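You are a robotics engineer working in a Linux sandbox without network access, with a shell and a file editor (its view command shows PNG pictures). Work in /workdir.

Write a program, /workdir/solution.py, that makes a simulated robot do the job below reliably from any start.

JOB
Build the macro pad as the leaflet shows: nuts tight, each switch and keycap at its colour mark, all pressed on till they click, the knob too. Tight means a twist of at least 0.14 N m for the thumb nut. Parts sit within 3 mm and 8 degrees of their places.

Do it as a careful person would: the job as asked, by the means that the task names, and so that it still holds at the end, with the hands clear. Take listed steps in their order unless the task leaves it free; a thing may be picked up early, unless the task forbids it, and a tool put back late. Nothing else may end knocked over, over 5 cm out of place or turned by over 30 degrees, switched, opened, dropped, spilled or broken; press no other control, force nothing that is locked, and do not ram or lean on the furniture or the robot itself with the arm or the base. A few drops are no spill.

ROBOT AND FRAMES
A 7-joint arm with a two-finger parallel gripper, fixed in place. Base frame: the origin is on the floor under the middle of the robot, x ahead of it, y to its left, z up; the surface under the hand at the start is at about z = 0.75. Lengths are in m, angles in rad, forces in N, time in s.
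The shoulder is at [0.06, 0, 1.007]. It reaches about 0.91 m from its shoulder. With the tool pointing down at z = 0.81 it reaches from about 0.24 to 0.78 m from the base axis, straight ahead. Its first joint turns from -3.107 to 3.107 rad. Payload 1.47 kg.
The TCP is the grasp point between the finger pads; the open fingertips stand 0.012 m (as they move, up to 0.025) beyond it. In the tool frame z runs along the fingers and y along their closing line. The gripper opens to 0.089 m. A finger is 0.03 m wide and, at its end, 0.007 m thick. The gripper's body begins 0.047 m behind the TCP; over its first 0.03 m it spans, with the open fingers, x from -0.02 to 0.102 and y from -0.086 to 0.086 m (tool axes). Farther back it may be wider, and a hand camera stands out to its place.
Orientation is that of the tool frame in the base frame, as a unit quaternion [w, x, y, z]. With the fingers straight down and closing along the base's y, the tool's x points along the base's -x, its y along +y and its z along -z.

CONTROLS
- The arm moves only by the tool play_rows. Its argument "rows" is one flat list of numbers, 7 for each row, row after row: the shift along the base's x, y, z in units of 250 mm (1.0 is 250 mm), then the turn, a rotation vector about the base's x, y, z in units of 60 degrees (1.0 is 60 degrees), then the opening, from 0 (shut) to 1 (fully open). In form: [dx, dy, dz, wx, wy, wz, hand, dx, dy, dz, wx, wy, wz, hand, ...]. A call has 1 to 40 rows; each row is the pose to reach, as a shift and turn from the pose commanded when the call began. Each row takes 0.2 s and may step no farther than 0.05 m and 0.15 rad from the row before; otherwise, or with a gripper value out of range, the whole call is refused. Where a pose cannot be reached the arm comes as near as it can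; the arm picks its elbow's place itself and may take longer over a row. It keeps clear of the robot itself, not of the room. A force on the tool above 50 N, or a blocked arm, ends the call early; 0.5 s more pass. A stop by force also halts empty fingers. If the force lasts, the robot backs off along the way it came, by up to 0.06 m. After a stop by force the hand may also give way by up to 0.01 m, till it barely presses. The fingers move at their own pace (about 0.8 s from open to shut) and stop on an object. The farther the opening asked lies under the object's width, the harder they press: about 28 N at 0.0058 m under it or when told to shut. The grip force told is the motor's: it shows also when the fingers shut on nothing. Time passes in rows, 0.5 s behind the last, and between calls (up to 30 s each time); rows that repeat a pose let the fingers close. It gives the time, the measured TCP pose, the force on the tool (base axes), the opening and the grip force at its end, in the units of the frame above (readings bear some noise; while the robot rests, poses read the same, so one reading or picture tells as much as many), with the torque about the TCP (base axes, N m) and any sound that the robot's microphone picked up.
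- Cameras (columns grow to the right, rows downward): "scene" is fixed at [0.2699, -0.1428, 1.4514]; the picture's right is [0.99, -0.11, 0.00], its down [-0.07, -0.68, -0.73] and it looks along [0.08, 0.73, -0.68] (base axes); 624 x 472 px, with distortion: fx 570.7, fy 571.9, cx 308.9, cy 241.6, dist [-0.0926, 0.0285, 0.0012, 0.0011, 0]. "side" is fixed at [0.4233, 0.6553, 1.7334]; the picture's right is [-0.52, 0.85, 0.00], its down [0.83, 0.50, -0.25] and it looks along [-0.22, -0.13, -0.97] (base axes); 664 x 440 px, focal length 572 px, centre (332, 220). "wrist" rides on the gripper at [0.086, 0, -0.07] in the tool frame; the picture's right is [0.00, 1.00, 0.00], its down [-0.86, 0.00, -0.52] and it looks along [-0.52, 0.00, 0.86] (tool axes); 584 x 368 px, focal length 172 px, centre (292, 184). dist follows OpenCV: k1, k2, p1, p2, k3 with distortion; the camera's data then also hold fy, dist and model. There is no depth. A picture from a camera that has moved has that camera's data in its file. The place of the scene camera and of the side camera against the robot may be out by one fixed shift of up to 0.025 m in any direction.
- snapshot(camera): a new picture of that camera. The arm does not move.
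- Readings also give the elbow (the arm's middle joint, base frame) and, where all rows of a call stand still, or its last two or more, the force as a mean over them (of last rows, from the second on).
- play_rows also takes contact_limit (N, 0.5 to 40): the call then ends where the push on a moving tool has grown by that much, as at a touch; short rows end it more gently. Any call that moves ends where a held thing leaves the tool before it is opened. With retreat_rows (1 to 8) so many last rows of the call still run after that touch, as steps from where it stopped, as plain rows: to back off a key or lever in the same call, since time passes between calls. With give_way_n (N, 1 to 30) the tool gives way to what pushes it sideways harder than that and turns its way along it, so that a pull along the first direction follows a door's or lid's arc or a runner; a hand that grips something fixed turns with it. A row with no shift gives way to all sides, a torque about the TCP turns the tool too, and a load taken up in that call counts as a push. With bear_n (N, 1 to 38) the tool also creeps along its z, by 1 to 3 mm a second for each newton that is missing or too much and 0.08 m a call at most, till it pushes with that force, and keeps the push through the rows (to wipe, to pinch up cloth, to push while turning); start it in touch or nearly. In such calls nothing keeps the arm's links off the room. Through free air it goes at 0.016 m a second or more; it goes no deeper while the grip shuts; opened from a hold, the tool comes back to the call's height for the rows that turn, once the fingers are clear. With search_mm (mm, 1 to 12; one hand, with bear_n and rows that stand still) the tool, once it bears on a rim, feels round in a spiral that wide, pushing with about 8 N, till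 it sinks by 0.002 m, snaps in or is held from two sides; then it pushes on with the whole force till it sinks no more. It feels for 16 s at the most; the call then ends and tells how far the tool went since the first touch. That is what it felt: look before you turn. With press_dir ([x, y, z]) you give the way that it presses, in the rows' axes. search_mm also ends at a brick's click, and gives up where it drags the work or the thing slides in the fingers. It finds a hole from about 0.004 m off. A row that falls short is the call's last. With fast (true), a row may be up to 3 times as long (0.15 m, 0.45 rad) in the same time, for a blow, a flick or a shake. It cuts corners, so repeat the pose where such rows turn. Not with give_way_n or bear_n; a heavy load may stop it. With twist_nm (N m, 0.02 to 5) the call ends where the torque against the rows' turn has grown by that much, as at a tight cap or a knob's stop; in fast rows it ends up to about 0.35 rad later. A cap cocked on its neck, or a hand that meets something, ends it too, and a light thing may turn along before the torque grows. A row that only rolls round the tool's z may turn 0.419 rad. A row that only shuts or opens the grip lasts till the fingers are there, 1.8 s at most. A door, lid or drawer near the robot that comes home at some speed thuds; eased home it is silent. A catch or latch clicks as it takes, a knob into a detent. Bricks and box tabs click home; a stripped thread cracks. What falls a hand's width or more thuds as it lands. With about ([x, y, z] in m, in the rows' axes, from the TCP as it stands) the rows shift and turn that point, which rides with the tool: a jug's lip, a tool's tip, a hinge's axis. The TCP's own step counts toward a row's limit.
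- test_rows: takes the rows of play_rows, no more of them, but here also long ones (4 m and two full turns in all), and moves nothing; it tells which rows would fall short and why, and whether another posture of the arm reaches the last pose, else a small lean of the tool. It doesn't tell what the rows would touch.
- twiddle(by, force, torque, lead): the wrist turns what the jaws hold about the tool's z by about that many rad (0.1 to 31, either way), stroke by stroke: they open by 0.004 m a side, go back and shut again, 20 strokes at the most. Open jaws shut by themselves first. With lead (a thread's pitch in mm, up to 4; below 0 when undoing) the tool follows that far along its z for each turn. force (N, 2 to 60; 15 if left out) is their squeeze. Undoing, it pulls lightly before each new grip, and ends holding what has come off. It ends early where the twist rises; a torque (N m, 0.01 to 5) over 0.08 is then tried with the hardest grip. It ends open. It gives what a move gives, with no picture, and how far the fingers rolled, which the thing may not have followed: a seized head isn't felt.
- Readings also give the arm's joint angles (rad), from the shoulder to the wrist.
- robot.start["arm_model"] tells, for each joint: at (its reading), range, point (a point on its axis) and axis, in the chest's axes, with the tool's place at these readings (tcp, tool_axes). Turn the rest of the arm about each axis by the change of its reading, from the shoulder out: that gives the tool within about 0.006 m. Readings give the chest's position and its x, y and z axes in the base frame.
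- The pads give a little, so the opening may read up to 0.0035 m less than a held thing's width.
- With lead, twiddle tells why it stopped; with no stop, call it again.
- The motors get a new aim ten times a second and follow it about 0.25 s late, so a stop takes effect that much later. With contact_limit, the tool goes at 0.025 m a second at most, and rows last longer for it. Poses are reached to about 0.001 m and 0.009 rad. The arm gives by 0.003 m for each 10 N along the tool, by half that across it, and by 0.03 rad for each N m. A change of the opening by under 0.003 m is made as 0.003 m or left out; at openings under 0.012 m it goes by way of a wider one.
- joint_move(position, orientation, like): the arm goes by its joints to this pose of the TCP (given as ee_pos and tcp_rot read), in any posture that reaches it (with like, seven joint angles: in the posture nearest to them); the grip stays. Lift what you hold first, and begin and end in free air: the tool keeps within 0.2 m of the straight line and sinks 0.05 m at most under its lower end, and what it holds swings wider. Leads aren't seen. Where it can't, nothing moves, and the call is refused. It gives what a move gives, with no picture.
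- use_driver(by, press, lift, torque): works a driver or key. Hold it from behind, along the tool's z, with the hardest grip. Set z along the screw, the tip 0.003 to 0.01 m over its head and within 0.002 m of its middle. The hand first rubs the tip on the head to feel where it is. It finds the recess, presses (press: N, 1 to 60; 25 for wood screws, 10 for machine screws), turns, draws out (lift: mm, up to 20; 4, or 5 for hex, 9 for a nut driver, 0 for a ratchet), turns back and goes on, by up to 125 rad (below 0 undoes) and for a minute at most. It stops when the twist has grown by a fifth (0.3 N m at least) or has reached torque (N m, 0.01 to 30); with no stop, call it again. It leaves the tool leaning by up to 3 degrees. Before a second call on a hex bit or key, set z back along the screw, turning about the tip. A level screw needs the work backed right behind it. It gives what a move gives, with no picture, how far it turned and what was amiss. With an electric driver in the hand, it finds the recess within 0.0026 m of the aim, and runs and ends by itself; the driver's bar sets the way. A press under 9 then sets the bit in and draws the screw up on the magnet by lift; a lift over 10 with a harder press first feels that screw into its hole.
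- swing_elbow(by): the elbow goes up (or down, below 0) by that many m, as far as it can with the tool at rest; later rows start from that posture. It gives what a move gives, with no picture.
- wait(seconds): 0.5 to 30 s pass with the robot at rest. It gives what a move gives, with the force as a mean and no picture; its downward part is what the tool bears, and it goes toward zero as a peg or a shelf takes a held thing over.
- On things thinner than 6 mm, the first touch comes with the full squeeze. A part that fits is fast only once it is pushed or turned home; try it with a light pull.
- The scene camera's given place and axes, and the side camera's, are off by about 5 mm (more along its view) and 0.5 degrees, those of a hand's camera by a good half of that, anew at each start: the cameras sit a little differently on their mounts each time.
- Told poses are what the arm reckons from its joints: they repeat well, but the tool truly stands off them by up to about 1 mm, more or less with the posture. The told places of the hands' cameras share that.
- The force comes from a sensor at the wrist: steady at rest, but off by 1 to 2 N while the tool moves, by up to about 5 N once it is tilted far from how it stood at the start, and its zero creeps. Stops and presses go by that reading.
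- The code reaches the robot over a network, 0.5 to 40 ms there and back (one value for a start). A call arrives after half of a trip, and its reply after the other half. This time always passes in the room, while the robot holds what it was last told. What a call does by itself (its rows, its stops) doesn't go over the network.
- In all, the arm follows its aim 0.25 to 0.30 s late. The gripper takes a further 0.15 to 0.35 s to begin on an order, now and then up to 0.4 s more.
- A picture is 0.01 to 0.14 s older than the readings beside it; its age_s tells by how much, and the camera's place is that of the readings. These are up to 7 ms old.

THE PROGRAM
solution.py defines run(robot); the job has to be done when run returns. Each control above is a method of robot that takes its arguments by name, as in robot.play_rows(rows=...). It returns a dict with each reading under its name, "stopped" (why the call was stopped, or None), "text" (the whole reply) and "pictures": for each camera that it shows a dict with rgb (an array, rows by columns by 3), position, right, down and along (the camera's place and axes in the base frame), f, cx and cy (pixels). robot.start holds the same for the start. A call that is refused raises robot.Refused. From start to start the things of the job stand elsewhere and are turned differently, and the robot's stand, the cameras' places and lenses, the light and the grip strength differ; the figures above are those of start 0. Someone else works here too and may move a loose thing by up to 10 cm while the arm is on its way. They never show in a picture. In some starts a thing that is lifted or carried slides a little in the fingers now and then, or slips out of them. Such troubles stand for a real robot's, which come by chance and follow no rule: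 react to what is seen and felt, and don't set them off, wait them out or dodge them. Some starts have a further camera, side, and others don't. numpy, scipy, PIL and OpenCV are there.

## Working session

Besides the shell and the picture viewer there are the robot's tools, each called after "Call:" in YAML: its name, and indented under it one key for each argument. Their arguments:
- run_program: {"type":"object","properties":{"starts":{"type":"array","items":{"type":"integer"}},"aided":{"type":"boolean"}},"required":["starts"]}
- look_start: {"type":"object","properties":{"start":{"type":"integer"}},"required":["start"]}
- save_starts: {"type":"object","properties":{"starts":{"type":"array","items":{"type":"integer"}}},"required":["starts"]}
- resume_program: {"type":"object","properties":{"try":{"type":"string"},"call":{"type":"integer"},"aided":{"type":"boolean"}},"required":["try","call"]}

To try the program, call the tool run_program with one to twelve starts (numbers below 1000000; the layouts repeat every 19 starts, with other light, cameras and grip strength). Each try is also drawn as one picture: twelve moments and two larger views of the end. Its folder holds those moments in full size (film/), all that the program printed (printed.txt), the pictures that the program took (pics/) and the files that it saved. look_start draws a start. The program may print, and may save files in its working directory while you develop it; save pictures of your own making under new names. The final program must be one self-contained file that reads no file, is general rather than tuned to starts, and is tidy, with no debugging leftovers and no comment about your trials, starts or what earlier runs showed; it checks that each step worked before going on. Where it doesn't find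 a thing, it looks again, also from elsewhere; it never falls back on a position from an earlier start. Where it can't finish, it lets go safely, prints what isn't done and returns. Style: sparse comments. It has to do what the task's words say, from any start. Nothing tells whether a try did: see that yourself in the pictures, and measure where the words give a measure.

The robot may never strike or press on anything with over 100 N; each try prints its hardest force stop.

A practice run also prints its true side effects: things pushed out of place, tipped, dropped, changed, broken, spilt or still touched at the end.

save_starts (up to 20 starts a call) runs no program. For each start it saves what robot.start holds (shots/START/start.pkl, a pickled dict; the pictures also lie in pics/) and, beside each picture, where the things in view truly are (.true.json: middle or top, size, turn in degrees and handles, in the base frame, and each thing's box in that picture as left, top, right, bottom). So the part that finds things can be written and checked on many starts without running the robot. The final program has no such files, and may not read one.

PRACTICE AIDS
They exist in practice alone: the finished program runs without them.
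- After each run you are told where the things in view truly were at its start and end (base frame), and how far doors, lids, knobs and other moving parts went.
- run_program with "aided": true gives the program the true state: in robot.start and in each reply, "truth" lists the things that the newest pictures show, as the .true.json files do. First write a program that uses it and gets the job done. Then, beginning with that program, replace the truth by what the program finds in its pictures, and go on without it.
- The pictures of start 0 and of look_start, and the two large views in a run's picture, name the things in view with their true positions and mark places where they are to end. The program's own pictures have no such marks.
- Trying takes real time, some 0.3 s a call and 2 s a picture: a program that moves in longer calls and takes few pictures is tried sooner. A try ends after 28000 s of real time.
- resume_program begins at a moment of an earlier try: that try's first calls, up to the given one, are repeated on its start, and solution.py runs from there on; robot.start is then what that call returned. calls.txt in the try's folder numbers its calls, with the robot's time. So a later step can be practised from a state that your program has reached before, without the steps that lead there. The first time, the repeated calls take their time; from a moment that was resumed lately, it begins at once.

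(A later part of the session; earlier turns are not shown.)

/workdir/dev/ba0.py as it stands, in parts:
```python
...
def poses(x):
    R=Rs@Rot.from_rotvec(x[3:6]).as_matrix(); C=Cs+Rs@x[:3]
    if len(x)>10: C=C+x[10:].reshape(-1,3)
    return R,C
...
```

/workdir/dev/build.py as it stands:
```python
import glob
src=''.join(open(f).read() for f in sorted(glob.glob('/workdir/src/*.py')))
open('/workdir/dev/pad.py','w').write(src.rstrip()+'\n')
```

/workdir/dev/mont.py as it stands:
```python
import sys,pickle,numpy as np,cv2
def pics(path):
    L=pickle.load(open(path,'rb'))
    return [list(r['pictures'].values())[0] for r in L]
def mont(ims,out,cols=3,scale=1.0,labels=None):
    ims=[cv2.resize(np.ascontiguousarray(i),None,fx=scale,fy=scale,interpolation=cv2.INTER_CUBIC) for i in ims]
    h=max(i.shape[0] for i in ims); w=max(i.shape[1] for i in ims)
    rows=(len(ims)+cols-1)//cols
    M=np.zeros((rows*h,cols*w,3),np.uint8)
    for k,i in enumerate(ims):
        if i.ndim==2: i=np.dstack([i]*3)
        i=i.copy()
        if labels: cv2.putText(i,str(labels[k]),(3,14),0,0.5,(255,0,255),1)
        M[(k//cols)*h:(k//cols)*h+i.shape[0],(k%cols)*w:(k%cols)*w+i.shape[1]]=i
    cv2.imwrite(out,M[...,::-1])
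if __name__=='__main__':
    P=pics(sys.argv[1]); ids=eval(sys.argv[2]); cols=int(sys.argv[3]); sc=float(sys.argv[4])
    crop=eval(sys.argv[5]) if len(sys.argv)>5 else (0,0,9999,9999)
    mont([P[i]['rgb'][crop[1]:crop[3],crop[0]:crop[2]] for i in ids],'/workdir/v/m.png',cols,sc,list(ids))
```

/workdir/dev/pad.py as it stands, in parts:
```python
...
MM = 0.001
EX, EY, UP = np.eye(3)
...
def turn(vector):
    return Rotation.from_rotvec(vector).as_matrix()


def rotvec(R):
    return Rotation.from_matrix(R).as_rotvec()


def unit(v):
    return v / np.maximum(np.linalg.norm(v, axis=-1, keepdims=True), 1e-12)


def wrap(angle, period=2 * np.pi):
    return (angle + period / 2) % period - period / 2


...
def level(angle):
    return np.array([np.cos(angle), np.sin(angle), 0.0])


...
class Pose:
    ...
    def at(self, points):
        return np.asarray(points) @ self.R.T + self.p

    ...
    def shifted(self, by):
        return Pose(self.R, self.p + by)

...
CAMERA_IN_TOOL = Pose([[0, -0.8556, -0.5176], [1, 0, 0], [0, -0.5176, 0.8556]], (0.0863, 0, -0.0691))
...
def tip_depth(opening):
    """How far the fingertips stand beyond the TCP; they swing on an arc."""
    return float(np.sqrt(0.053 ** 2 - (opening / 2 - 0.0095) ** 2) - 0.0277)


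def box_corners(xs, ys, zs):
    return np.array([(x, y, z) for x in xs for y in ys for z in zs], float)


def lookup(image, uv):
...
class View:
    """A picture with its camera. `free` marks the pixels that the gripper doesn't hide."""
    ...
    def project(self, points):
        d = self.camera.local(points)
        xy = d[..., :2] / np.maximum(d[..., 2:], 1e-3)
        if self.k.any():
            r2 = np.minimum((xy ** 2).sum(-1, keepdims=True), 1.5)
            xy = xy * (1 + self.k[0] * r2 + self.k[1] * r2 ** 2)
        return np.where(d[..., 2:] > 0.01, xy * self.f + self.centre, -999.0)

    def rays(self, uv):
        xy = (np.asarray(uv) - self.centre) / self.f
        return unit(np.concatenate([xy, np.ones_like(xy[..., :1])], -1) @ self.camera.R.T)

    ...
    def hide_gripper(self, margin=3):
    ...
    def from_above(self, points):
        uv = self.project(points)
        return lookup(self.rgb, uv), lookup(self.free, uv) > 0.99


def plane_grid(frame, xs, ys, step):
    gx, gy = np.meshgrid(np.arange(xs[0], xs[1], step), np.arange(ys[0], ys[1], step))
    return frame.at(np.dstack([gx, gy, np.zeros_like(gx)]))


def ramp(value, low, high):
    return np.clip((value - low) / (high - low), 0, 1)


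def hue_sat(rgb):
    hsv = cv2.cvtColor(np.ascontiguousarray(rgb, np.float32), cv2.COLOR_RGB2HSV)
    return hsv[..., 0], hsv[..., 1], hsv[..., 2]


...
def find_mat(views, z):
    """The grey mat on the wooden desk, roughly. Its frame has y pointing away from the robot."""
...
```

```bash
cd /workdir; cat > dev/data.py <<'EOF'
import sys,pickle,json,glob,time; sys.path.insert(0,'/workdir/dev')
from pad import *
from mont import mont
np.set_printoptions(precision=3,suppress=True,linewidth=160)
STARTS=[0,1,2,3,4,5,8,9,10,12,13,15,18]
def truth(i): return json.load(open(f'/workdir/shots/{i%19}/pics/000_side.true.json'))['things']
def load(path):
    L=pickle.load(open(path+'/rec.pkl','rb')); V=[]
    for name,kw,r in L:
        if name=='snapshot' and 'wrist' in r['pictures']:
            v=View(r['pictures']['wrist'],r['state']['opening']); v.state=r['state']; V.append(v)
    return L,V
def survey(i):
    L,V=load(glob.glob(f'/workdir/runs/00[67]_start{i}')[0])
    for v in V: v.hide_gripper()
    return L,V
EOF
python3 - <<'EOF'
import sys; sys.path.insert(0,'/workdir/dev')
from data import *
S={}; ims=[]
for i in STARTS:
    L,V=survey(i); mat,sc=find_mat(V[:10:2],0.756)
    g=plane_grid(mat,(-.05,.3),(-.11,.04),0.004)
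    px=np.concatenate([a[b] for a,b in (v.from_above(g) for v in V[:10])]); m=np.median(px,0)
    flat=V[10].raw[20:100,250:330]; print(i,'mat',m,'noise',np.median(abs(np.diff(flat,axis=1)))/0.954)
    def add(name,P):
        for v in V[:10]:
            if np.linalg.norm((v.camera.p-P.mean(0))[:2])>0.12: continue
            c,ok=v.from_above(P); c=c[ok]/m*100
            if len(c)>3: S.setdefault(name,[]).append(np.median(c,0))
    ring=np.array([level(a) for a in np.arange(12)*np.pi/6])
    for t in truth(i):
        if t['size'][0]<0.1: add(t['name'].split()[0],np.array(t['centre'])+ring*0.0062+UP*0.004)
        elif t['name']!='switch plate': add(t['name'],Pose.flat(*t['centre'][:2],0.767,np.radians(t['yaw'])).at(box_corners((-.1,-.05,0,.05,.1),(-.02,.02),(0,))))
        else: add('plate',Pose.flat(*t['centre'][:2],0.766,np.radians(t['yaw'])).at(box_corners((-.1,-.05,0,.05,.1),(-.0115,.0115),(0,))))
    for x in np.arange(-.3,.3,.05): add('wood',mat.at(box_corners(np.arange(5)*.002+x,(-.14,),(-.006,))))
    ims.append((np.clip(V[6].raw/m*100,0,255)).astype(np.uint8)[:250,130:470])
for k,c in S.items():
    h,s,v=hue_sat(np.array(c)[None]); h=(h+60)%360-60
    print(f'{k:14}',len(c),*[np.percentile(x,[1,10,50,90,99]).round(2) for x in (h.round(),s,v.round())])
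mont(ims[:10],'v/m.png',5)
EOF
```

```text
0 mat [134.596 130.748 129.463] noise 1.048218
1 mat [126.406 121.438 113.163] noise 1.048218
2 mat [117.976 124.88  134.62 ] noise 1.048218
3 mat [135.354 134.656 132.086] noise 1.048218
4 mat [101.295 102.249 107.   ] noise 2.096436
5 mat [129.    124.349 122.844] noise 1.048218
8 mat [155.5   149.656 149.265] noise 1.048218
9 mat [121.953 122.756 121.779] noise 2.096436
10 mat [112.938 121.221 126.814] noise 1.048218
12 mat [114.633 111.082 110.033] noise 2.096436
13 mat [136.561 133.844 128.617] noise 2.096436
15 mat [ 99.532 101.02  100.462] noise 2.096436
18 mat [115.831 115.383 111.735] noise 2.096436
circuit board  19 [139.  141.4 143.  145.  145. ] [0.36 0.42 0.55 0.6  0.61] [ 84.18  85.8   95.   112.2  115.46]
spacer frame   31 [ 35.   37.   40.   62.  204.6] [0.02 0.05 0.09 0.11 0.15] [137.2 158.  171.  209.  218.8]
plate          27 [-26.76   1.4   55.   146.4  178.14] [0.02 0.03 0.08 0.32 0.41] [59.   60.2  72.   84.8  98.66]
thumb          31 [36.9 39.  39.  42.  59.8] [0.44 0.59 0.69 0.71 0.72] [ 53.7  97.  108.  122.  195.6]
red            69 [-10.76   2.8    4.     6.     7.  ] [0.13 0.44 0.62 0.7  0.74] [ 99.68 114.6  134.   168.6  190.96]
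orange         58 [18.14 21.7  25.   27.   32.44] [0.48 0.55 0.65 0.72 0.76] [121.28 137.1  162.5  185.3  205.29]
yellow         50 [42.   44.   46.   48.   57.04] [0.2  0.5  0.65 0.72 0.79] [ 89.94 117.9  155.5  191.1  206.57]
green          66 [102.5  122.   126.5  130.   139.15] [0.19 0.28 0.4  0.46 0.49] [ 70.45  82.5  108.5  141.5  160.3 ]
blue           53 [211.   218.   220.   222.   236.64] [0.17 0.34 0.5  0.58 0.62] [ 81.56  92.6  115.   155.   165.48]
purple         28 [267.   270.7  273.   275.   277.19] [0.16 0.3  0.43 0.46 0.47] [ 76.89  90.5  115.   142.9  156.03]
wood           105 [  5.44  27.    28.    31.   219.92] [0.02 0.44 0.5  0.6  0.77] [ 86.   96.4 138.  176.  196.6]
```

View /workdir/v/m.png

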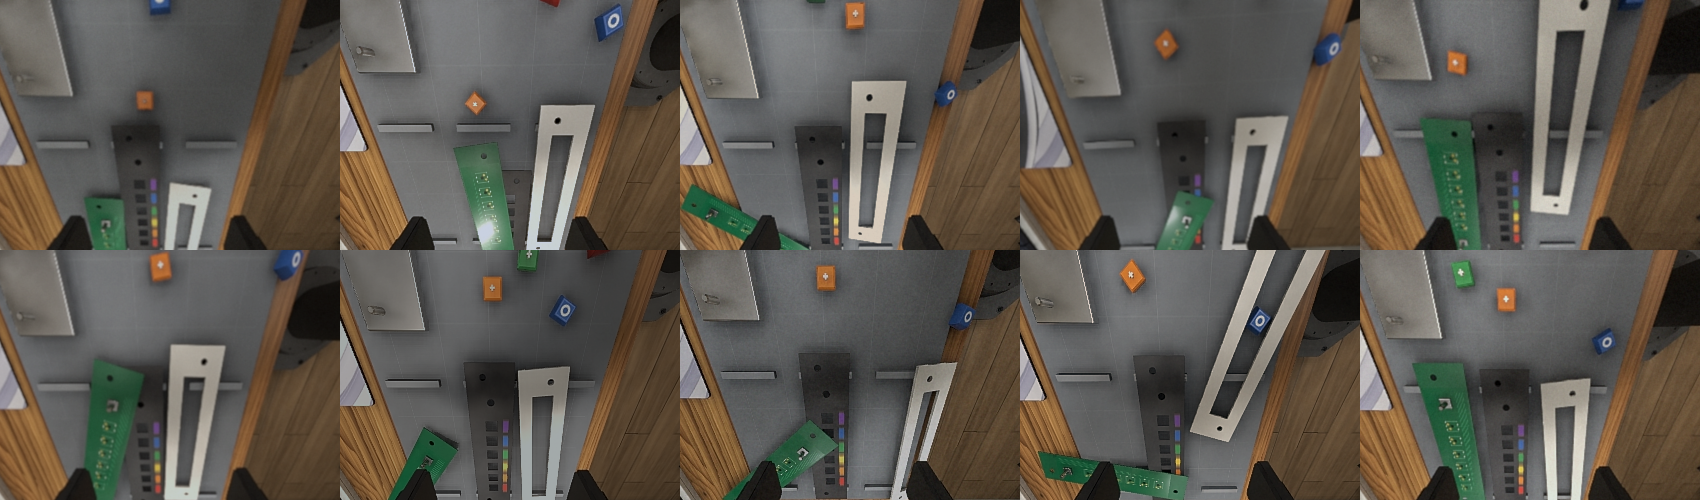

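```bash
cd /workdir; cat > src/c_fit.py <<'EOF'
# ---------------------------------------------------------------- fitting edge models to pictures

class Shape:
    """Points along a solid's edges, with the edge direction and the two faces that meet there.
    Outline points weigh 1, creases `crease`; `rim` marks the outline of the coloured body."""

    FIELDS = ("points", "along", "face_a", "face_b", "length", "crease", "rim")

    def __init__(self, rows):
        self.rows = rows
        for name, column in zip(self.FIELDS, zip(*rows)):
            setattr(self, name, np.array(column, np.float32))
        self.depth_a = (self.points * self.face_a).sum(1)
        self.depth_b = (self.points * self.face_b).sum(1)

    def __add__(self, other):
        return Shape(self.rows + other.rows)

    def seen(self, view, R, p):
        """For a batch of poses: pixel, image normal and weight of each point, and whether it is outline."""
        R, p = np.asarray(R, np.float32), np.asarray(p, np.float32)
        offset = p - view.camera.p.astype(np.float32)
        eye = -np.einsum("hji,hj->hi", R, offset)
        a, b = eye @ self.face_a.T > self.depth_a, eye @ self.face_b.T > self.depth_b
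        camera = view.camera.R.astype(np.float32)
        into = (camera.T @ R).transpose(1, 0, 2)
        X = into @ self.points.T + (offset @ camera).T[..., None]
        T = into @ self.along.T
        depth = np.maximum(X[2], 0.01)
        x, y = X[0] / depth, X[1] / depth
        tx, ty = T[0] - x * T[2], T[1] - y * T[2]
        size = np.sqrt(tx * tx + ty * ty) + 1e-6
        uv = np.stack([x, y], -1) * np.float32(view.f[0]) + view.centre.astype(np.float32)
        outline = a ^ b
        weight = (outline + (a & b) * self.crease) * self.length * np.minimum(size, 1) * (X[2] > 0.02)
        return uv, np.stack([ty / size, -tx / size], -1), weight, outline


def edge_rows(start, end, face_a, face_b, spacing, crease, rim):
    length = np.linalg.norm(end - start)
    n = max(1, round(length / spacing))
    return [(start + (end - start) * (i + 0.5) / n, (end - start) / length, face_a, face_b, length / n / MM, crease, rim) for i in range(n)]


def rect(x, y, z, at=(0, 0)):
    return (np.array([(-x, -y, 2 * z), (x, -y, 2 * z), (x, y, 2 * z), (-x, y, 2 * z)]) / 2 + (*at, 0)) * MM


def circle(diameter, z, at=(0, 0), sides=20):
    return np.array([level(2 * np.pi * i / sides) * diameter / 2 + (*at, z) for i in range(sides)]) * MM


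def loft(rings, spacing, crease=0.0, rim=0.0, hole=False, foot=True):
    """A solid (or a hole) through level rings, from the bottom up."""
    spacing, k, rows = spacing * MM, len(rings[0]), []
    walls = [unit(np.cross(np.roll(low, -1, 0) - low, high - low)) * (-1 if hole else 1) for low, high in zip(rings, rings[1:])]
    faces = [np.tile(-UP, (k, 1))] + walls + [np.tile(UP, (k, 1))]
    for j, ring in enumerate(rings):
        for i in range(k):
            if j or foot:
                rows += edge_rows(ring[i], ring[(i + 1) % k], faces[j][i], faces[j + 1][i], spacing, crease, rim)
            if j and not hole and rings[j][0, 2] - rings[j - 1][0, 2] > 2.5 * MM:
                rows += edge_rows(rings[j - 1][i], ring[i], faces[j][i - 1], faces[j][i], spacing, crease * (k == 4) / 2, rim)
    return Shape(rows)


def decal(ring, spacing, face=UP):
    return Shape([row for a, b in zip(ring, np.roll(ring, -1, 0)) for row in edge_rows(a, b, face, 0 * face, spacing * MM, 0, 0)])


CHANNELS = np.array([(0.33, 0.34, 0.33), (0.6, -0.6, 0), (0.35, 0.35, -0.7)], np.float32)
FAINT = 0.02


def gradients(view, blur):
    if ("gradients", blur) not in view.cache:
        image = cv2.GaussianBlur(view.rgb @ CHANNELS.T, (0, 0), blur)
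        light = cv2.GaussianBlur(image[..., 0], (0, 0), 5)[..., None] + 30
        gx, gy = (cv2.Sobel(image, -1, *order, ksize=1, scale=0.5) for order in ((1, 0), (0, 1)))
        view.cache["gradients", blur] = gx, gy, light
    return view.cache["gradients", blur]


def edge_field(view, blur):
    """Edge direction (as a double angle), its length rising to 1 with the contrast."""
    if ("field", blur) not in view.cache:
        gx, gy, light = gradients(view, max(0.7, blur * 0.6))
        tensor = np.dstack([(gx * gx).sum(2), (gy * gy).sum(2), (gx * gy).sum(2)]) / light ** 2
        xx, yy, xy = cv2.GaussianBlur(tensor, (0, 0), blur * 0.7).transpose(2, 0, 1)
        power = xx + yy
        peak = cv2.dilate(power, np.ones((2 * int(blur + 1) + 1,) * 2))
        view.cache["field", blur] = np.dstack([xx - yy, 2 * xy]) / (np.sqrt(power * peak) + (FAINT / blur) ** 2)[..., None]
    return view.cache["field", blur]


def agreement(shape, views, R, p, blur=1.0, colour=None):
    """How well each pose of a batch explains the pictures: about 0 for chance, near 1 for a fit."""
    total, weights, wanted = np.zeros((3, len(p)))
    tint, rims = np.zeros((2, len(p)))
    for view in views:
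        uv, normal, weight, outline = shape.seen(view, R, p)
        wanted += weight.sum(1)
        weight = weight * lookup(view.free, uv)
        field = lookup(edge_field(view, blur), uv)
        nx, ny = normal[..., 0], normal[..., 1]
        total += (weight * (field[..., 0] * (nx * nx - ny * ny) + field[..., 1] * 2 * nx * ny)).sum(1)
        weights += weight.sum(1)
        if colour:
            outward = uv - view.project(p)[:, None].astype(np.float32)
            step = normal * (np.sign((outward * normal).sum(-1)) * (1.2 + 0.6 * blur))[..., None]
            share, rim = colour_share(view, colour), weight * outline * shape.rim
            tint += (rim * (lookup(share, uv - step) - lookup(share, uv + step))).sum(1)
            rims += rim.sum(1)
    cover = np.minimum(1, weights / np.maximum(0.3 * wanted, 1e-6))
    edges = total / np.maximum(weights, 1e-6)
    return cover * ((edges + tint / np.maximum(rims, 1e-6)) / 2 if colour else edges)


def score(shape, views, pose, colour=None):
    return float(agreement(shape, views, pose.R[None], pose.p[None], colour=colour)[0])


def evolve(shape, views, R, p, spread, colour=None, allowed=None, rounds=8, keep=24, brood=10):
    """Random search from the given poses. `spread` is the first step in x, y, z and about them."""
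    rng = np.random.default_rng(0)
    for i in range(rounds + 1):
        blur = 2.0 if i < rounds / 2 else 1.0
        scores = np.concatenate([agreement(shape, views, R[j:j + 500], p[j:j + 500], blur, colour) for j in range(0, len(p), 500)])
        if allowed:
            scores = scores - allowed(R, p)
        best = np.argsort(-scores)[:keep if i < rounds - 2 else keep // 3]
        if i == rounds:
            return [Pose(R[j], p[j]) for j in best]
        R, p = np.repeat(R[best], brood, 0), np.repeat(p[best], brood, 0)
        steps = rng.normal(size=(len(p), 6)) * spread * 0.8 ** i * rng.uniform(0.2, 1, (len(p), 1))
        steps[::brood] = 0
        R, p = turn(steps[:, 3:]) @ R, p + steps[:, :3]


def edge_offsets(shape, view, pose, reach):
    """For each visible model point: where it is, its image normal, how far off the picture's edge lies, and a weight."""
    uv, normal, weight, _ = (a[0] for a in shape.seen(view, pose.R[None], pose.p[None]))
    use = (weight > 0) & (lookup(view.free, uv + 2 * normal) > 0.99) & (lookup(view.free, uv - 2 * normal) > 0.99)
    if use.sum() < 3:
        return np.zeros((0, 3)), np.zeros((0, 2)), np.zeros(0), np.zeros(0)
    uv, normal, weight = uv[use], normal[use], weight[use]
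    offsets = np.arange(-reach - 0.5, reach + 0.6, 0.5, dtype=np.float32)
    gx, gy, light = gradients(view, 0.6)
    slope = 0
    for aside in (-1, 0, 1):
        at = (uv + aside * normal[:, ::-1] * (1, -1))[:, None] + offsets[:, None] * normal[:, None]
        at = at.astype(np.float32)
        slope = slope + sum(cv2.remap(g, at, None, cv2.INTER_CUBIC) * normal[:, i, None, None] for i, g in enumerate((gx, gy))) / 3
    strength = np.linalg.norm(slope, axis=2) / lookup(light, uv)
    mid = strength[:, 1:-1]
    peaks = mid * (mid >= strength[:, :-2]) * (mid >= strength[:, 2:]) * np.exp(-0.5 * (offsets[1:-1] / reach) ** 2)
    i, k = np.arange(len(uv)), peaks.argmax(1) + 1
    left, top, right = strength[i, k - 1], strength[i, k], strength[i, k + 1]
    offset = offsets[k] + 0.25 * (left - right) / np.minimum(left - 2 * top + right, -1e-6)
    weight = weight * (peaks.max(1) > 0) * top ** 2 / (top ** 2 + (1.5 * FAINT) ** 2)
    return pose.at(shape.points[use]), normal, np.clip(offset, -reach - 1, reach + 1), weight


def refine(shape, views, pose, freedom, axes=np.eye(3), reaches=(3, 2, 2, 1.5, 1.5)):
    """Least-squares fit to the edges. `freedom` is the prior spread along and about `axes`."""
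    freedom, moved = np.asarray(freedom, float), np.zeros(6)
    for reach in reaches:
        rows, targets, weights = [], [], []
        for view in views:
            X, normal, offset, weight = edge_offsets(shape, view, pose, reach)
            flows = [np.broadcast_to(a, X.shape) for a in axes.T] + [np.cross(a, X - pose.p) for a in axes.T]
            here = view.project(X)
            rows.append(np.array([((view.project(X + 1e-5 * f) - here) * normal).sum(1) / 1e-5 for f in flows]).T * freedom)
            targets.append(offset)
            weights.append(weight)
        J, y, w = np.concatenate(rows), np.concatenate(targets), np.concatenate(weights)
        step = np.zeros(6)
        for width in (reach, reach / 2, reach / 3):
            robust = w / (1 + ((y - J @ step) / width) ** 2) ** 2
            step = np.linalg.solve((J.T * robust) @ J + np.eye(6), (J.T * robust) @ y - moved)
        moved += step
        step = step * freedom
        pose = Pose(turn(axes @ step[3:]) @ pose.R, pose.p + axes @ step[:3])
    return pose


FREE = np.array([0.01, 0.01, 0.01, 0.3, 0.3, 0.3])
FLAT = FREE * (1, 1, 0, 0, 0, 1)

COLOURS = ("red", "orange", "yellow", "green", "blue", "purple")
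# hue, its tolerance, and the saturation at which a pixel begins to count and counts fully
TINTS = {"red": (3, 11, 0.2, 0.45), "orange": (24, 7, 0.48, 0.66), "yellow": (47, 9, 0.25, 0.5), "green": (127, 22, 0.12, 0.3),
         "blue": (220, 20, 0.17, 0.38), "purple": (273, 22, 0.15, 0.33), "brass": (40, 8, 0.4, 0.62), "board": (143, 18, 0.12, 0.3)}


def colour_share(view, colour):
    if colour not in view.cache:
        if "hsv" not in view.cache:
            view.cache["hsv"] = hue_sat(cv2.GaussianBlur(view.rgb, (0, 0), 0.6))
        hue, sat, value = view.cache["hsv"]
        centre, width, low, high = TINTS[colour]
        share = ramp(abs(wrap(hue - centre, 360)), width * 1.2, width * 0.5) * ramp(sat, low, high) * ramp(value, 15, 30)
        view.cache[colour] = share.astype(np.float32)
    return view.cache[colour]


EOF
cat > src/d_calib.py <<'EOF'
# ---------------------------------------------------------------- the hand camera's true mount

def finger_shape(opening):
    half, tip, rows = opening / 2, tip_depth(opening), []
    front, back, inner, outer = FINGER_MODEL
    for s in (-1, 1):
        for a, b in (((front, inner + 0.002, 0), (front, outer - 0.001, 0)), ((front, outer, -0.002), (front, outer, -0.016)),
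                     ((front - 0.004, inner, 0), (back + 0.002, inner, 0)), ((back, inner, -0.003), (back, inner, -0.03))):
            ends = [np.array([x, s * (half + y), tip + z]) for x, y, z in (a, b)]
            rows += edge_rows(*ends, EX, 0 * EX, 0.7 * MM, 0, 0)
    return Shape(rows)


FINGER_MODEL = (0.015, -0.015, 0.0, 0.0065)


def tracks(views, frame):
    """Pairs of pixels that show the same spot of the desk in two pictures."""
    step, pairs = 0.001, []
    xs, ys = (-0.5, 0.5), (-0.2, 0.3)
    grid = plane_grid(frame, xs, ys, step)
    flats = []
    for view in views:
        rgb, seen = view.from_above(grid)
        seen &= np.linalg.norm(grid[..., :2] - view.camera.p[:2], axis=2) < 0.27
        grey = np.log(rgb.mean(2) + 20)
        detail = np.clip(128 + 250 * (grey - cv2.GaussianBlur(grey, (0, 0), 4)), 0, 255).astype(np.uint8)
        flats.append((detail, cv2.erode(seen.astype(np.uint8), np.ones((21, 21)))))
    for i, (a, a_seen) in enumerate(flats):
        for j, (b, b_seen) in enumerate(flats[:i]):
            corners = cv2.goodFeaturesToTrack(a, 150, 0.03, 7, mask=a_seen & b_seen, blockSize=7)
            if corners is None:
                continue
            there, ok, error = cv2.calcOpticalFlowPyrLK(a, b, corners, None, winSize=(15, 15), maxLevel=2)
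            back = cv2.calcOpticalFlowPyrLK(b, a, there, None, winSize=(15, 15), maxLevel=2)[0]
            good = (ok[:, 0] > 0) & (error[:, 0] < 14) & (np.linalg.norm(back - corners, axis=2)[:, 0] < 0.3)
            good &= np.linalg.norm(there - corners, axis=2)[:, 0] < 14
            spots = [frame.at(np.c_[uv[good, 0] * step + (xs[0], ys[0]), np.zeros(good.sum())]) for uv in (corners, there)]
            pairs.append((i, j, views[i].project(spots[0]), views[j].project(spots[1])))
    return pairs


def calibrate(views, finger_views, frame):
    """The camera's true pose in its told frame: the turn from desk texture, the shift mostly from the fingers."""
    pairs = tracks(views, frame)
    mount = Pose(np.eye(3), np.zeros(3))
    for reach in (0, 8, 4, 2, 1.5):
        marks = []
        for view in finger_views if reach else ():
            view.camera = view.told @ mount
            X, normal, offset, weight = edge_offsets(finger_shape(view.opening), view, view.tool, reach)
            marks.append((view, X, normal, (view.project(X) * normal).sum(1) + offset, np.sqrt(weight)))

        def misfit(x):
            trial = Pose(turn(x[3:]), x[:3])
            for view in list(views) + list(finger_views):
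                view.camera = view.told @ trial
            out = [x / (0.02, 0.02, 0.02, 0.04, 0.04, 0.04)]
            for i, j, a, b in pairs:
                a, b, base = views[i].rays(a), views[j].rays(b), views[j].camera.p - views[i].camera.p
                lever = np.sqrt((np.cross(base, a) ** 2).sum(1) + (np.cross(base, b) ** 2).sum(1))
                out.append(np.cross(a, b) @ base / lever * views[i].f[0])
            for view, X, normal, wanted, weight in marks:
                out.append(((view.project(X) * normal).sum(1) - wanted) * weight)
            return np.concatenate(out)

        x = least_squares(misfit, np.r_[mount.p, rotvec(mount.R)], loss="cauchy", f_scale=max(0.25, reach / 5), x_scale=0.001).x
        mount = Pose(turn(x[3:]), x[:3])
    return mount


EOF
python3 dev/build.py; cat > dev/t_cal.py <<'EOF'
from data import *
import pad
out={}
for i in STARTS:
    L,V=survey(i); mat,sc=find_mat(V[:10:2],0.756)
    F=[View(r['pictures']['wrist'],r['state']['opening']) for n,k,r in L if n=='snapshot'][10:12]
    t=time.time(); fr=mat.shifted(-0.003*UP)
    m0=calibrate(V[:10],[],fr); 
    for v in V: v.camera=v.told
    t=time.time(); m=calibrate(V[:10],F,fr)
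    print(i,CAMERA_IN_TOOL.R@m0.p*1000,np.degrees(rotvec(m0.R)),'|',CAMERA_IN_TOOL.R@m.p*1000,np.degrees(rotvec(m.R)),round(time.time()-t,1))
    out[i]=(mat.R,mat.p,m.R,m.p)
pickle.dump(out,open('/workdir/dev/cal.pkl','wb'))
EOF
cd dev; python3 t_cal.py
```

```text
0 [-1.912  2.333 -0.914] [ 0.049  0.255 -0.003] | [-3.32   1.924  2.835] [ 0.176  0.329 -0.036] 1.5
1 [-0.612  2.8   -0.46 ] [-0.122 -0.451  0.244] | [-2.071  2.529  3.377] [-0.062 -0.387  0.115] 1.5
2 [1.256 0.135 0.454] [ 0.443  0.092 -0.001] | [ 2.387  0.055 -4.73 ] [0.43  0.101 0.016] 1.3
3 [ 2.527 -1.133  1.159] [-0.151  0.014  0.164] | [-0.236 -0.944  0.345] [-0.131 -0.023  0.217] 1.4
4 [-1.72  -1.342  0.586] [ 0.315  0.29  -0.051] | [-3.045 -1.226  3.398] [0.356 0.254 0.036] 1.4
5 [0.607 0.51  1.107] [ 0.185 -0.042  0.248] | [-0.995  0.65   2.372] [ 0.244 -0.055  0.194] 1.4
8 [ 1.649 -0.546  0.047] [-0.182  0.152 -0.289] | [ 0.451 -0.558  3.662] [-0.154  0.15  -0.271] 1.5
9 [ -0.329  -1.309 -63.759] [-0.253 -0.068  0.035] | [ -0.239  -0.956 -56.289] [-0.253 -0.106 -0.026] 1.7
10 [-1.067 -1.504 -0.265] [0.001 0.119 0.114] | [-2.493 -1.161 -1.119] [0.007 0.058 0.16 ] 1.3
12 [ 0.043 -2.039 -1.484] [ 0.072  0.322 -0.134] | [-1.419 -1.905  1.765] [ 0.095  0.294 -0.045] 1.4
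13 [ 2.577 -0.755  0.241] [-0.229 -0.489  0.172] | [ 0.53  -0.85  -4.296] [-0.056 -0.474  0.188] 1.5
15 [-0.507 -1.118  2.004] [ 0.386 -0.263 -0.272] | [-0.672 -1.054  2.357] [ 0.322 -0.265 -0.293] 1.3
18 [-1.099  0.75  -0.937] [ 0.144 -0.06   0.098] | [-2.266  0.585 -2.221] [ 0.314 -0.034  0.082] 1.4
```

```bash
cd /workdir; ls; ls src dev runs; wc -l src/*.py; cat src/a_geom.py src/b_view.py
```

```text
dev
pics
runs
shots
solution.py
src
start0
v
dev:
__pycache__
arm0.py
ba0.py
build.py
cal.pkl
data.py
mont.py
pad.py
rec.py
t_cal.py
vw.py

runs:
002_start12
003_start12
004_start12
005_start12
006_start5
007_start0
007_start1
007_start10
007_start12
007_start13
007_start15
007_start18
007_start2
007_start3
007_start4
007_start8
007_start9

src:
a_geom.py
b_view.py
c_fit.py
d_calib.py
f_arm.py
   78 src/a_geom.py
  135 src/b_view.py
  206 src/c_fit.py
   71 src/d_calib.py
  121 src/f_arm.py
  611 total
"""Builds the macro pad: three layers on the base, two nuts, six switches, six keycaps, the knob."""
import cv2
import numpy as np
from scipy.optimize import least_squares
from scipy.spatial.transform import Rotation

MM = 0.001
EX, EY, UP = np.eye(3)


# ---------------------------------------------------------------- geometry

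def turn(vector):
    return Rotation.from_rotvec(vector).as_matrix()


def rotvec(R):
    return Rotation.from_matrix(R).as_rotvec()


def unit(v):
    return v / np.maximum(np.linalg.norm(v, axis=-1, keepdims=True), 1e-12)


def wrap(angle, period=2 * np.pi):
    return (angle + period / 2) % period - period / 2


def heading(v):
    return float(np.arctan2(v[1], v[0]))


def level(angle):
    return np.array([np.cos(angle), np.sin(angle), 0.0])


def swing(a, b):
    """The least turn that takes direction a to direction b."""
    axis = np.cross(a, b)
    return turn(unit(axis) * np.arctan2(np.linalg.norm(axis), a @ b))


def pointing_down(yaw, pitch=0.0):
    return turn(UP * yaw) @ np.diag([1.0, -1.0, -1.0]) @ turn(EY * pitch)


class Pose:
    def __init__(self, R, p):
        self.R, self.p = np.array(R, float), np.array(p, float)

    @staticmethod
    def flat(x, y, z, yaw):
        return Pose(turn(UP * yaw), (x, y, z))

    def __matmul__(self, other):
        return Pose(self.R @ other.R, self.at(other.p))

    def inverse(self):
        return Pose(self.R.T, -self.R.T @ self.p)

    def at(self, points):
        return np.asarray(points) @ self.R.T + self.p

    def local(self, points):
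        return (np.asarray(points) - self.p) @ self.R

    def shifted(self, by):
        return Pose(self.R, self.p + by)

    @property
    def yaw(self):
        return heading(self.R[:, 0])

    @property
    def tilt(self):
        return float(np.arccos(np.clip(self.R[2, 2], -1, 1)))


# ---------------------------------------------------------------- pictures

CAMERA_IN_TOOL = Pose([[0, -0.8556, -0.5176], [1, 0, 0], [0, -0.5176, 0.8556]], (0.0863, 0, -0.0691))
FINGER_HALF, FINGER_THICK = 15 * MM, 7 * MM


def tip_depth(opening):
    """How far the fingertips stand beyond the TCP; they swing on an arc."""
    return float(np.sqrt(0.053 ** 2 - (opening / 2 - 0.0095) ** 2) - 0.0277)


def box_corners(xs, ys, zs):
    return np.array([(x, y, z) for x in xs for y in ys for z in zs], float)


def lookup(image, uv):
    flat = np.ascontiguousarray(uv, np.float32).reshape(-1, 2)
    n = len(flat)
    grid = np.zeros((-(-n // 512) * 512, 2), np.float32)
    grid[:n] = flat
    out = cv2.remap(image, grid.reshape(-1, 512, 2), None, cv2.INTER_LINEAR)
    return out.reshape(len(grid), -1)[:n].reshape(uv.shape[:-1] + image.shape[2:])


class View:
    """A picture with its camera. `free` marks the pixels that the gripper doesn't hide."""

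    def __init__(self, picture, opening=None):
        self.raw = np.asarray(picture["rgb"], np.float32)
        u, _, vt = np.linalg.svd(np.array([picture["right"], picture["down"], picture["along"]], float).T)
        self.told = self.camera = Pose(u @ vt, picture["position"])
        self.tool = self.told @ CAMERA_IN_TOOL.inverse()
        self.f = np.array([picture["f"], picture.get("fy", picture["f"])])
        self.centre = np.array([picture["cx"], picture["cy"]]) - 0.5
        self.k = np.asarray(picture.get("dist", [0, 0]), float)[:2]
        self.opening = opening
        self.rgb = self.raw
        self.free = np.ones(self.raw.shape[:2], np.float32)
        self.free[:2] = self.free[-2:] = self.free[:, :2] = self.free[:, -2:] = 0
        self.cache = {}

    def project(self, points):
        d = self.camera.local(points)
        xy = d[..., :2] / np.maximum(d[..., 2:], 1e-3)
        if self.k.any():
            r2 = np.minimum((xy ** 2).sum(-1, keepdims=True), 1.5)
            xy = xy * (1 + self.k[0] * r2 + self.k[1] * r2 ** 2)
        return np.where(d[..., 2:] > 0.01, xy * self.f + self.centre, -999.0)

    def rays(self, uv):
        xy = (np.asarray(uv) - self.centre) / self.f
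        return unit(np.concatenate([xy, np.ones_like(xy[..., :1])], -1) @ self.camera.R.T)

    def on_plane(self, uv, z):
        d = self.rays(uv)
        return self.camera.p + d * ((z - self.camera.p[2]) / d[..., 2:])

    def hide(self, points, margin=2):
        uv = self.project(points)
        hull = cv2.convexHull(np.round(uv[uv[:, 0] != -999]).astype(np.int32))
        if hull is not None:
            cv2.fillConvexPoly(self.free, hull, 0)
            if margin:
                cv2.polylines(self.free, [hull], True, 0, 2 * margin + 1)

    def hide_gripper(self, margin=3):
        half, tip = self.opening / 2, tip_depth(self.opening)
        self.free[318:] = 0
        for s in (-1, 1):
            pad = box_corners((-0.015, 0.015), (s * half, s * (half + 0.007)), (tip - 0.04, tip))
            heel = box_corners((-0.013, 0.013), (s * half, s * (half + 0.013)), (tip - 0.055, tip - 0.017))
            link = np.r_[box_corners((-0.017, 0.017), (s * (half + 0.002), s * (half + 0.02)), (tip - 0.037,)),
                         box_corners((-0.017, 0.017), (s * 0.012, s * (half * 0.7 + 0.052)), (-0.047,))]
            for solid in (pad, heel, link):
                self.hide(self.tool.at(solid), margin)

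    def from_above(self, points):
        uv = self.project(points)
        return lookup(self.rgb, uv), lookup(self.free, uv) > 0.99


def plane_grid(frame, xs, ys, step):
    gx, gy = np.meshgrid(np.arange(xs[0], xs[1], step), np.arange(ys[0], ys[1], step))
    return frame.at(np.dstack([gx, gy, np.zeros_like(gx)]))


def ramp(value, low, high):
    return np.clip((value - low) / (high - low), 0, 1)


def hue_sat(rgb):
    hsv = cv2.cvtColor(np.ascontiguousarray(rgb, np.float32), cv2.COLOR_RGB2HSV)
    return hsv[..., 0], hsv[..., 1], hsv[..., 2]


def bar_kernel(size, length, width, yaw, step, centre=(0, 0)):
    axis = (np.arange(size) - size // 2) * step
    gx, gy = np.meshgrid(axis, axis)
    a, b = gx * np.cos(yaw) + gy * np.sin(yaw), gy * np.cos(yaw) - gx * np.sin(yaw)
    inside = ramp(length / 2 - abs(a - centre[0]), -step / 2, step / 2) * ramp(width / 2 - abs(b - centre[1]), -step / 2, step / 2)
    return inside.astype(np.float32)


def correlate(image, kernel):
    return cv2.filter2D(np.asarray(image, np.float32), -1, kernel, borderType=cv2.BORDER_CONSTANT)


MAT_SIZE = (0.66, 0.26, 0.006)


def find_mat(views, z):
    """The grey mat on the wooden desk, roughly. Its frame has y pointing away from the robot."""
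    step = 0.008
    grid = plane_grid(Pose.flat(0, 0, z, 0), (-1.1, 1.1), (-1.1, 1.1), step)
    grey, wood = np.zeros((2,) + grid.shape[:2], np.float32)
    for view in views:
        rgb, seen = view.from_above(grid)
        hue, sat, value = hue_sat(rgb)
        light = value / np.median(view.rgb.max(2))
        wood += seen * ramp(sat, 0.35, 0.5) * (abs(hue - 26) < 14) * ramp(light, 0.4, 0.8)
        grey += seen * ramp(sat, 0.27, 0.15) * ramp(light, 0.35, 0.55) * ramp(value, 215, 185)
    reach = np.linalg.norm(grid[..., :2], axis=2)
    best = (-np.inf, None)
    for yaw in np.radians(np.arange(0, 180, 2.5)):
        inner = bar_kernel(111, *MAT_SIZE[:2], yaw, step)
        ring = bar_kernel(111, MAT_SIZE[0] + 0.12, MAT_SIZE[1] + 0.04, yaw, step) - inner
        score = correlate(grey - wood, inner / inner.sum()) + 0.6 * correlate(wood - grey, ring / ring.sum())
        score[(reach < 0.25) | (reach > 0.8)] = -np.inf
        spot = np.unravel_index(score.argmax(), score.shape)
        if score[spot] > best[0]:
            away = np.cross(UP, level(yaw)) @ grid[spot] > 0
            best = (score[spot], Pose.flat(*grid[spot], yaw if away else yaw - np.pi))
    return best[1], float(best[0])
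```

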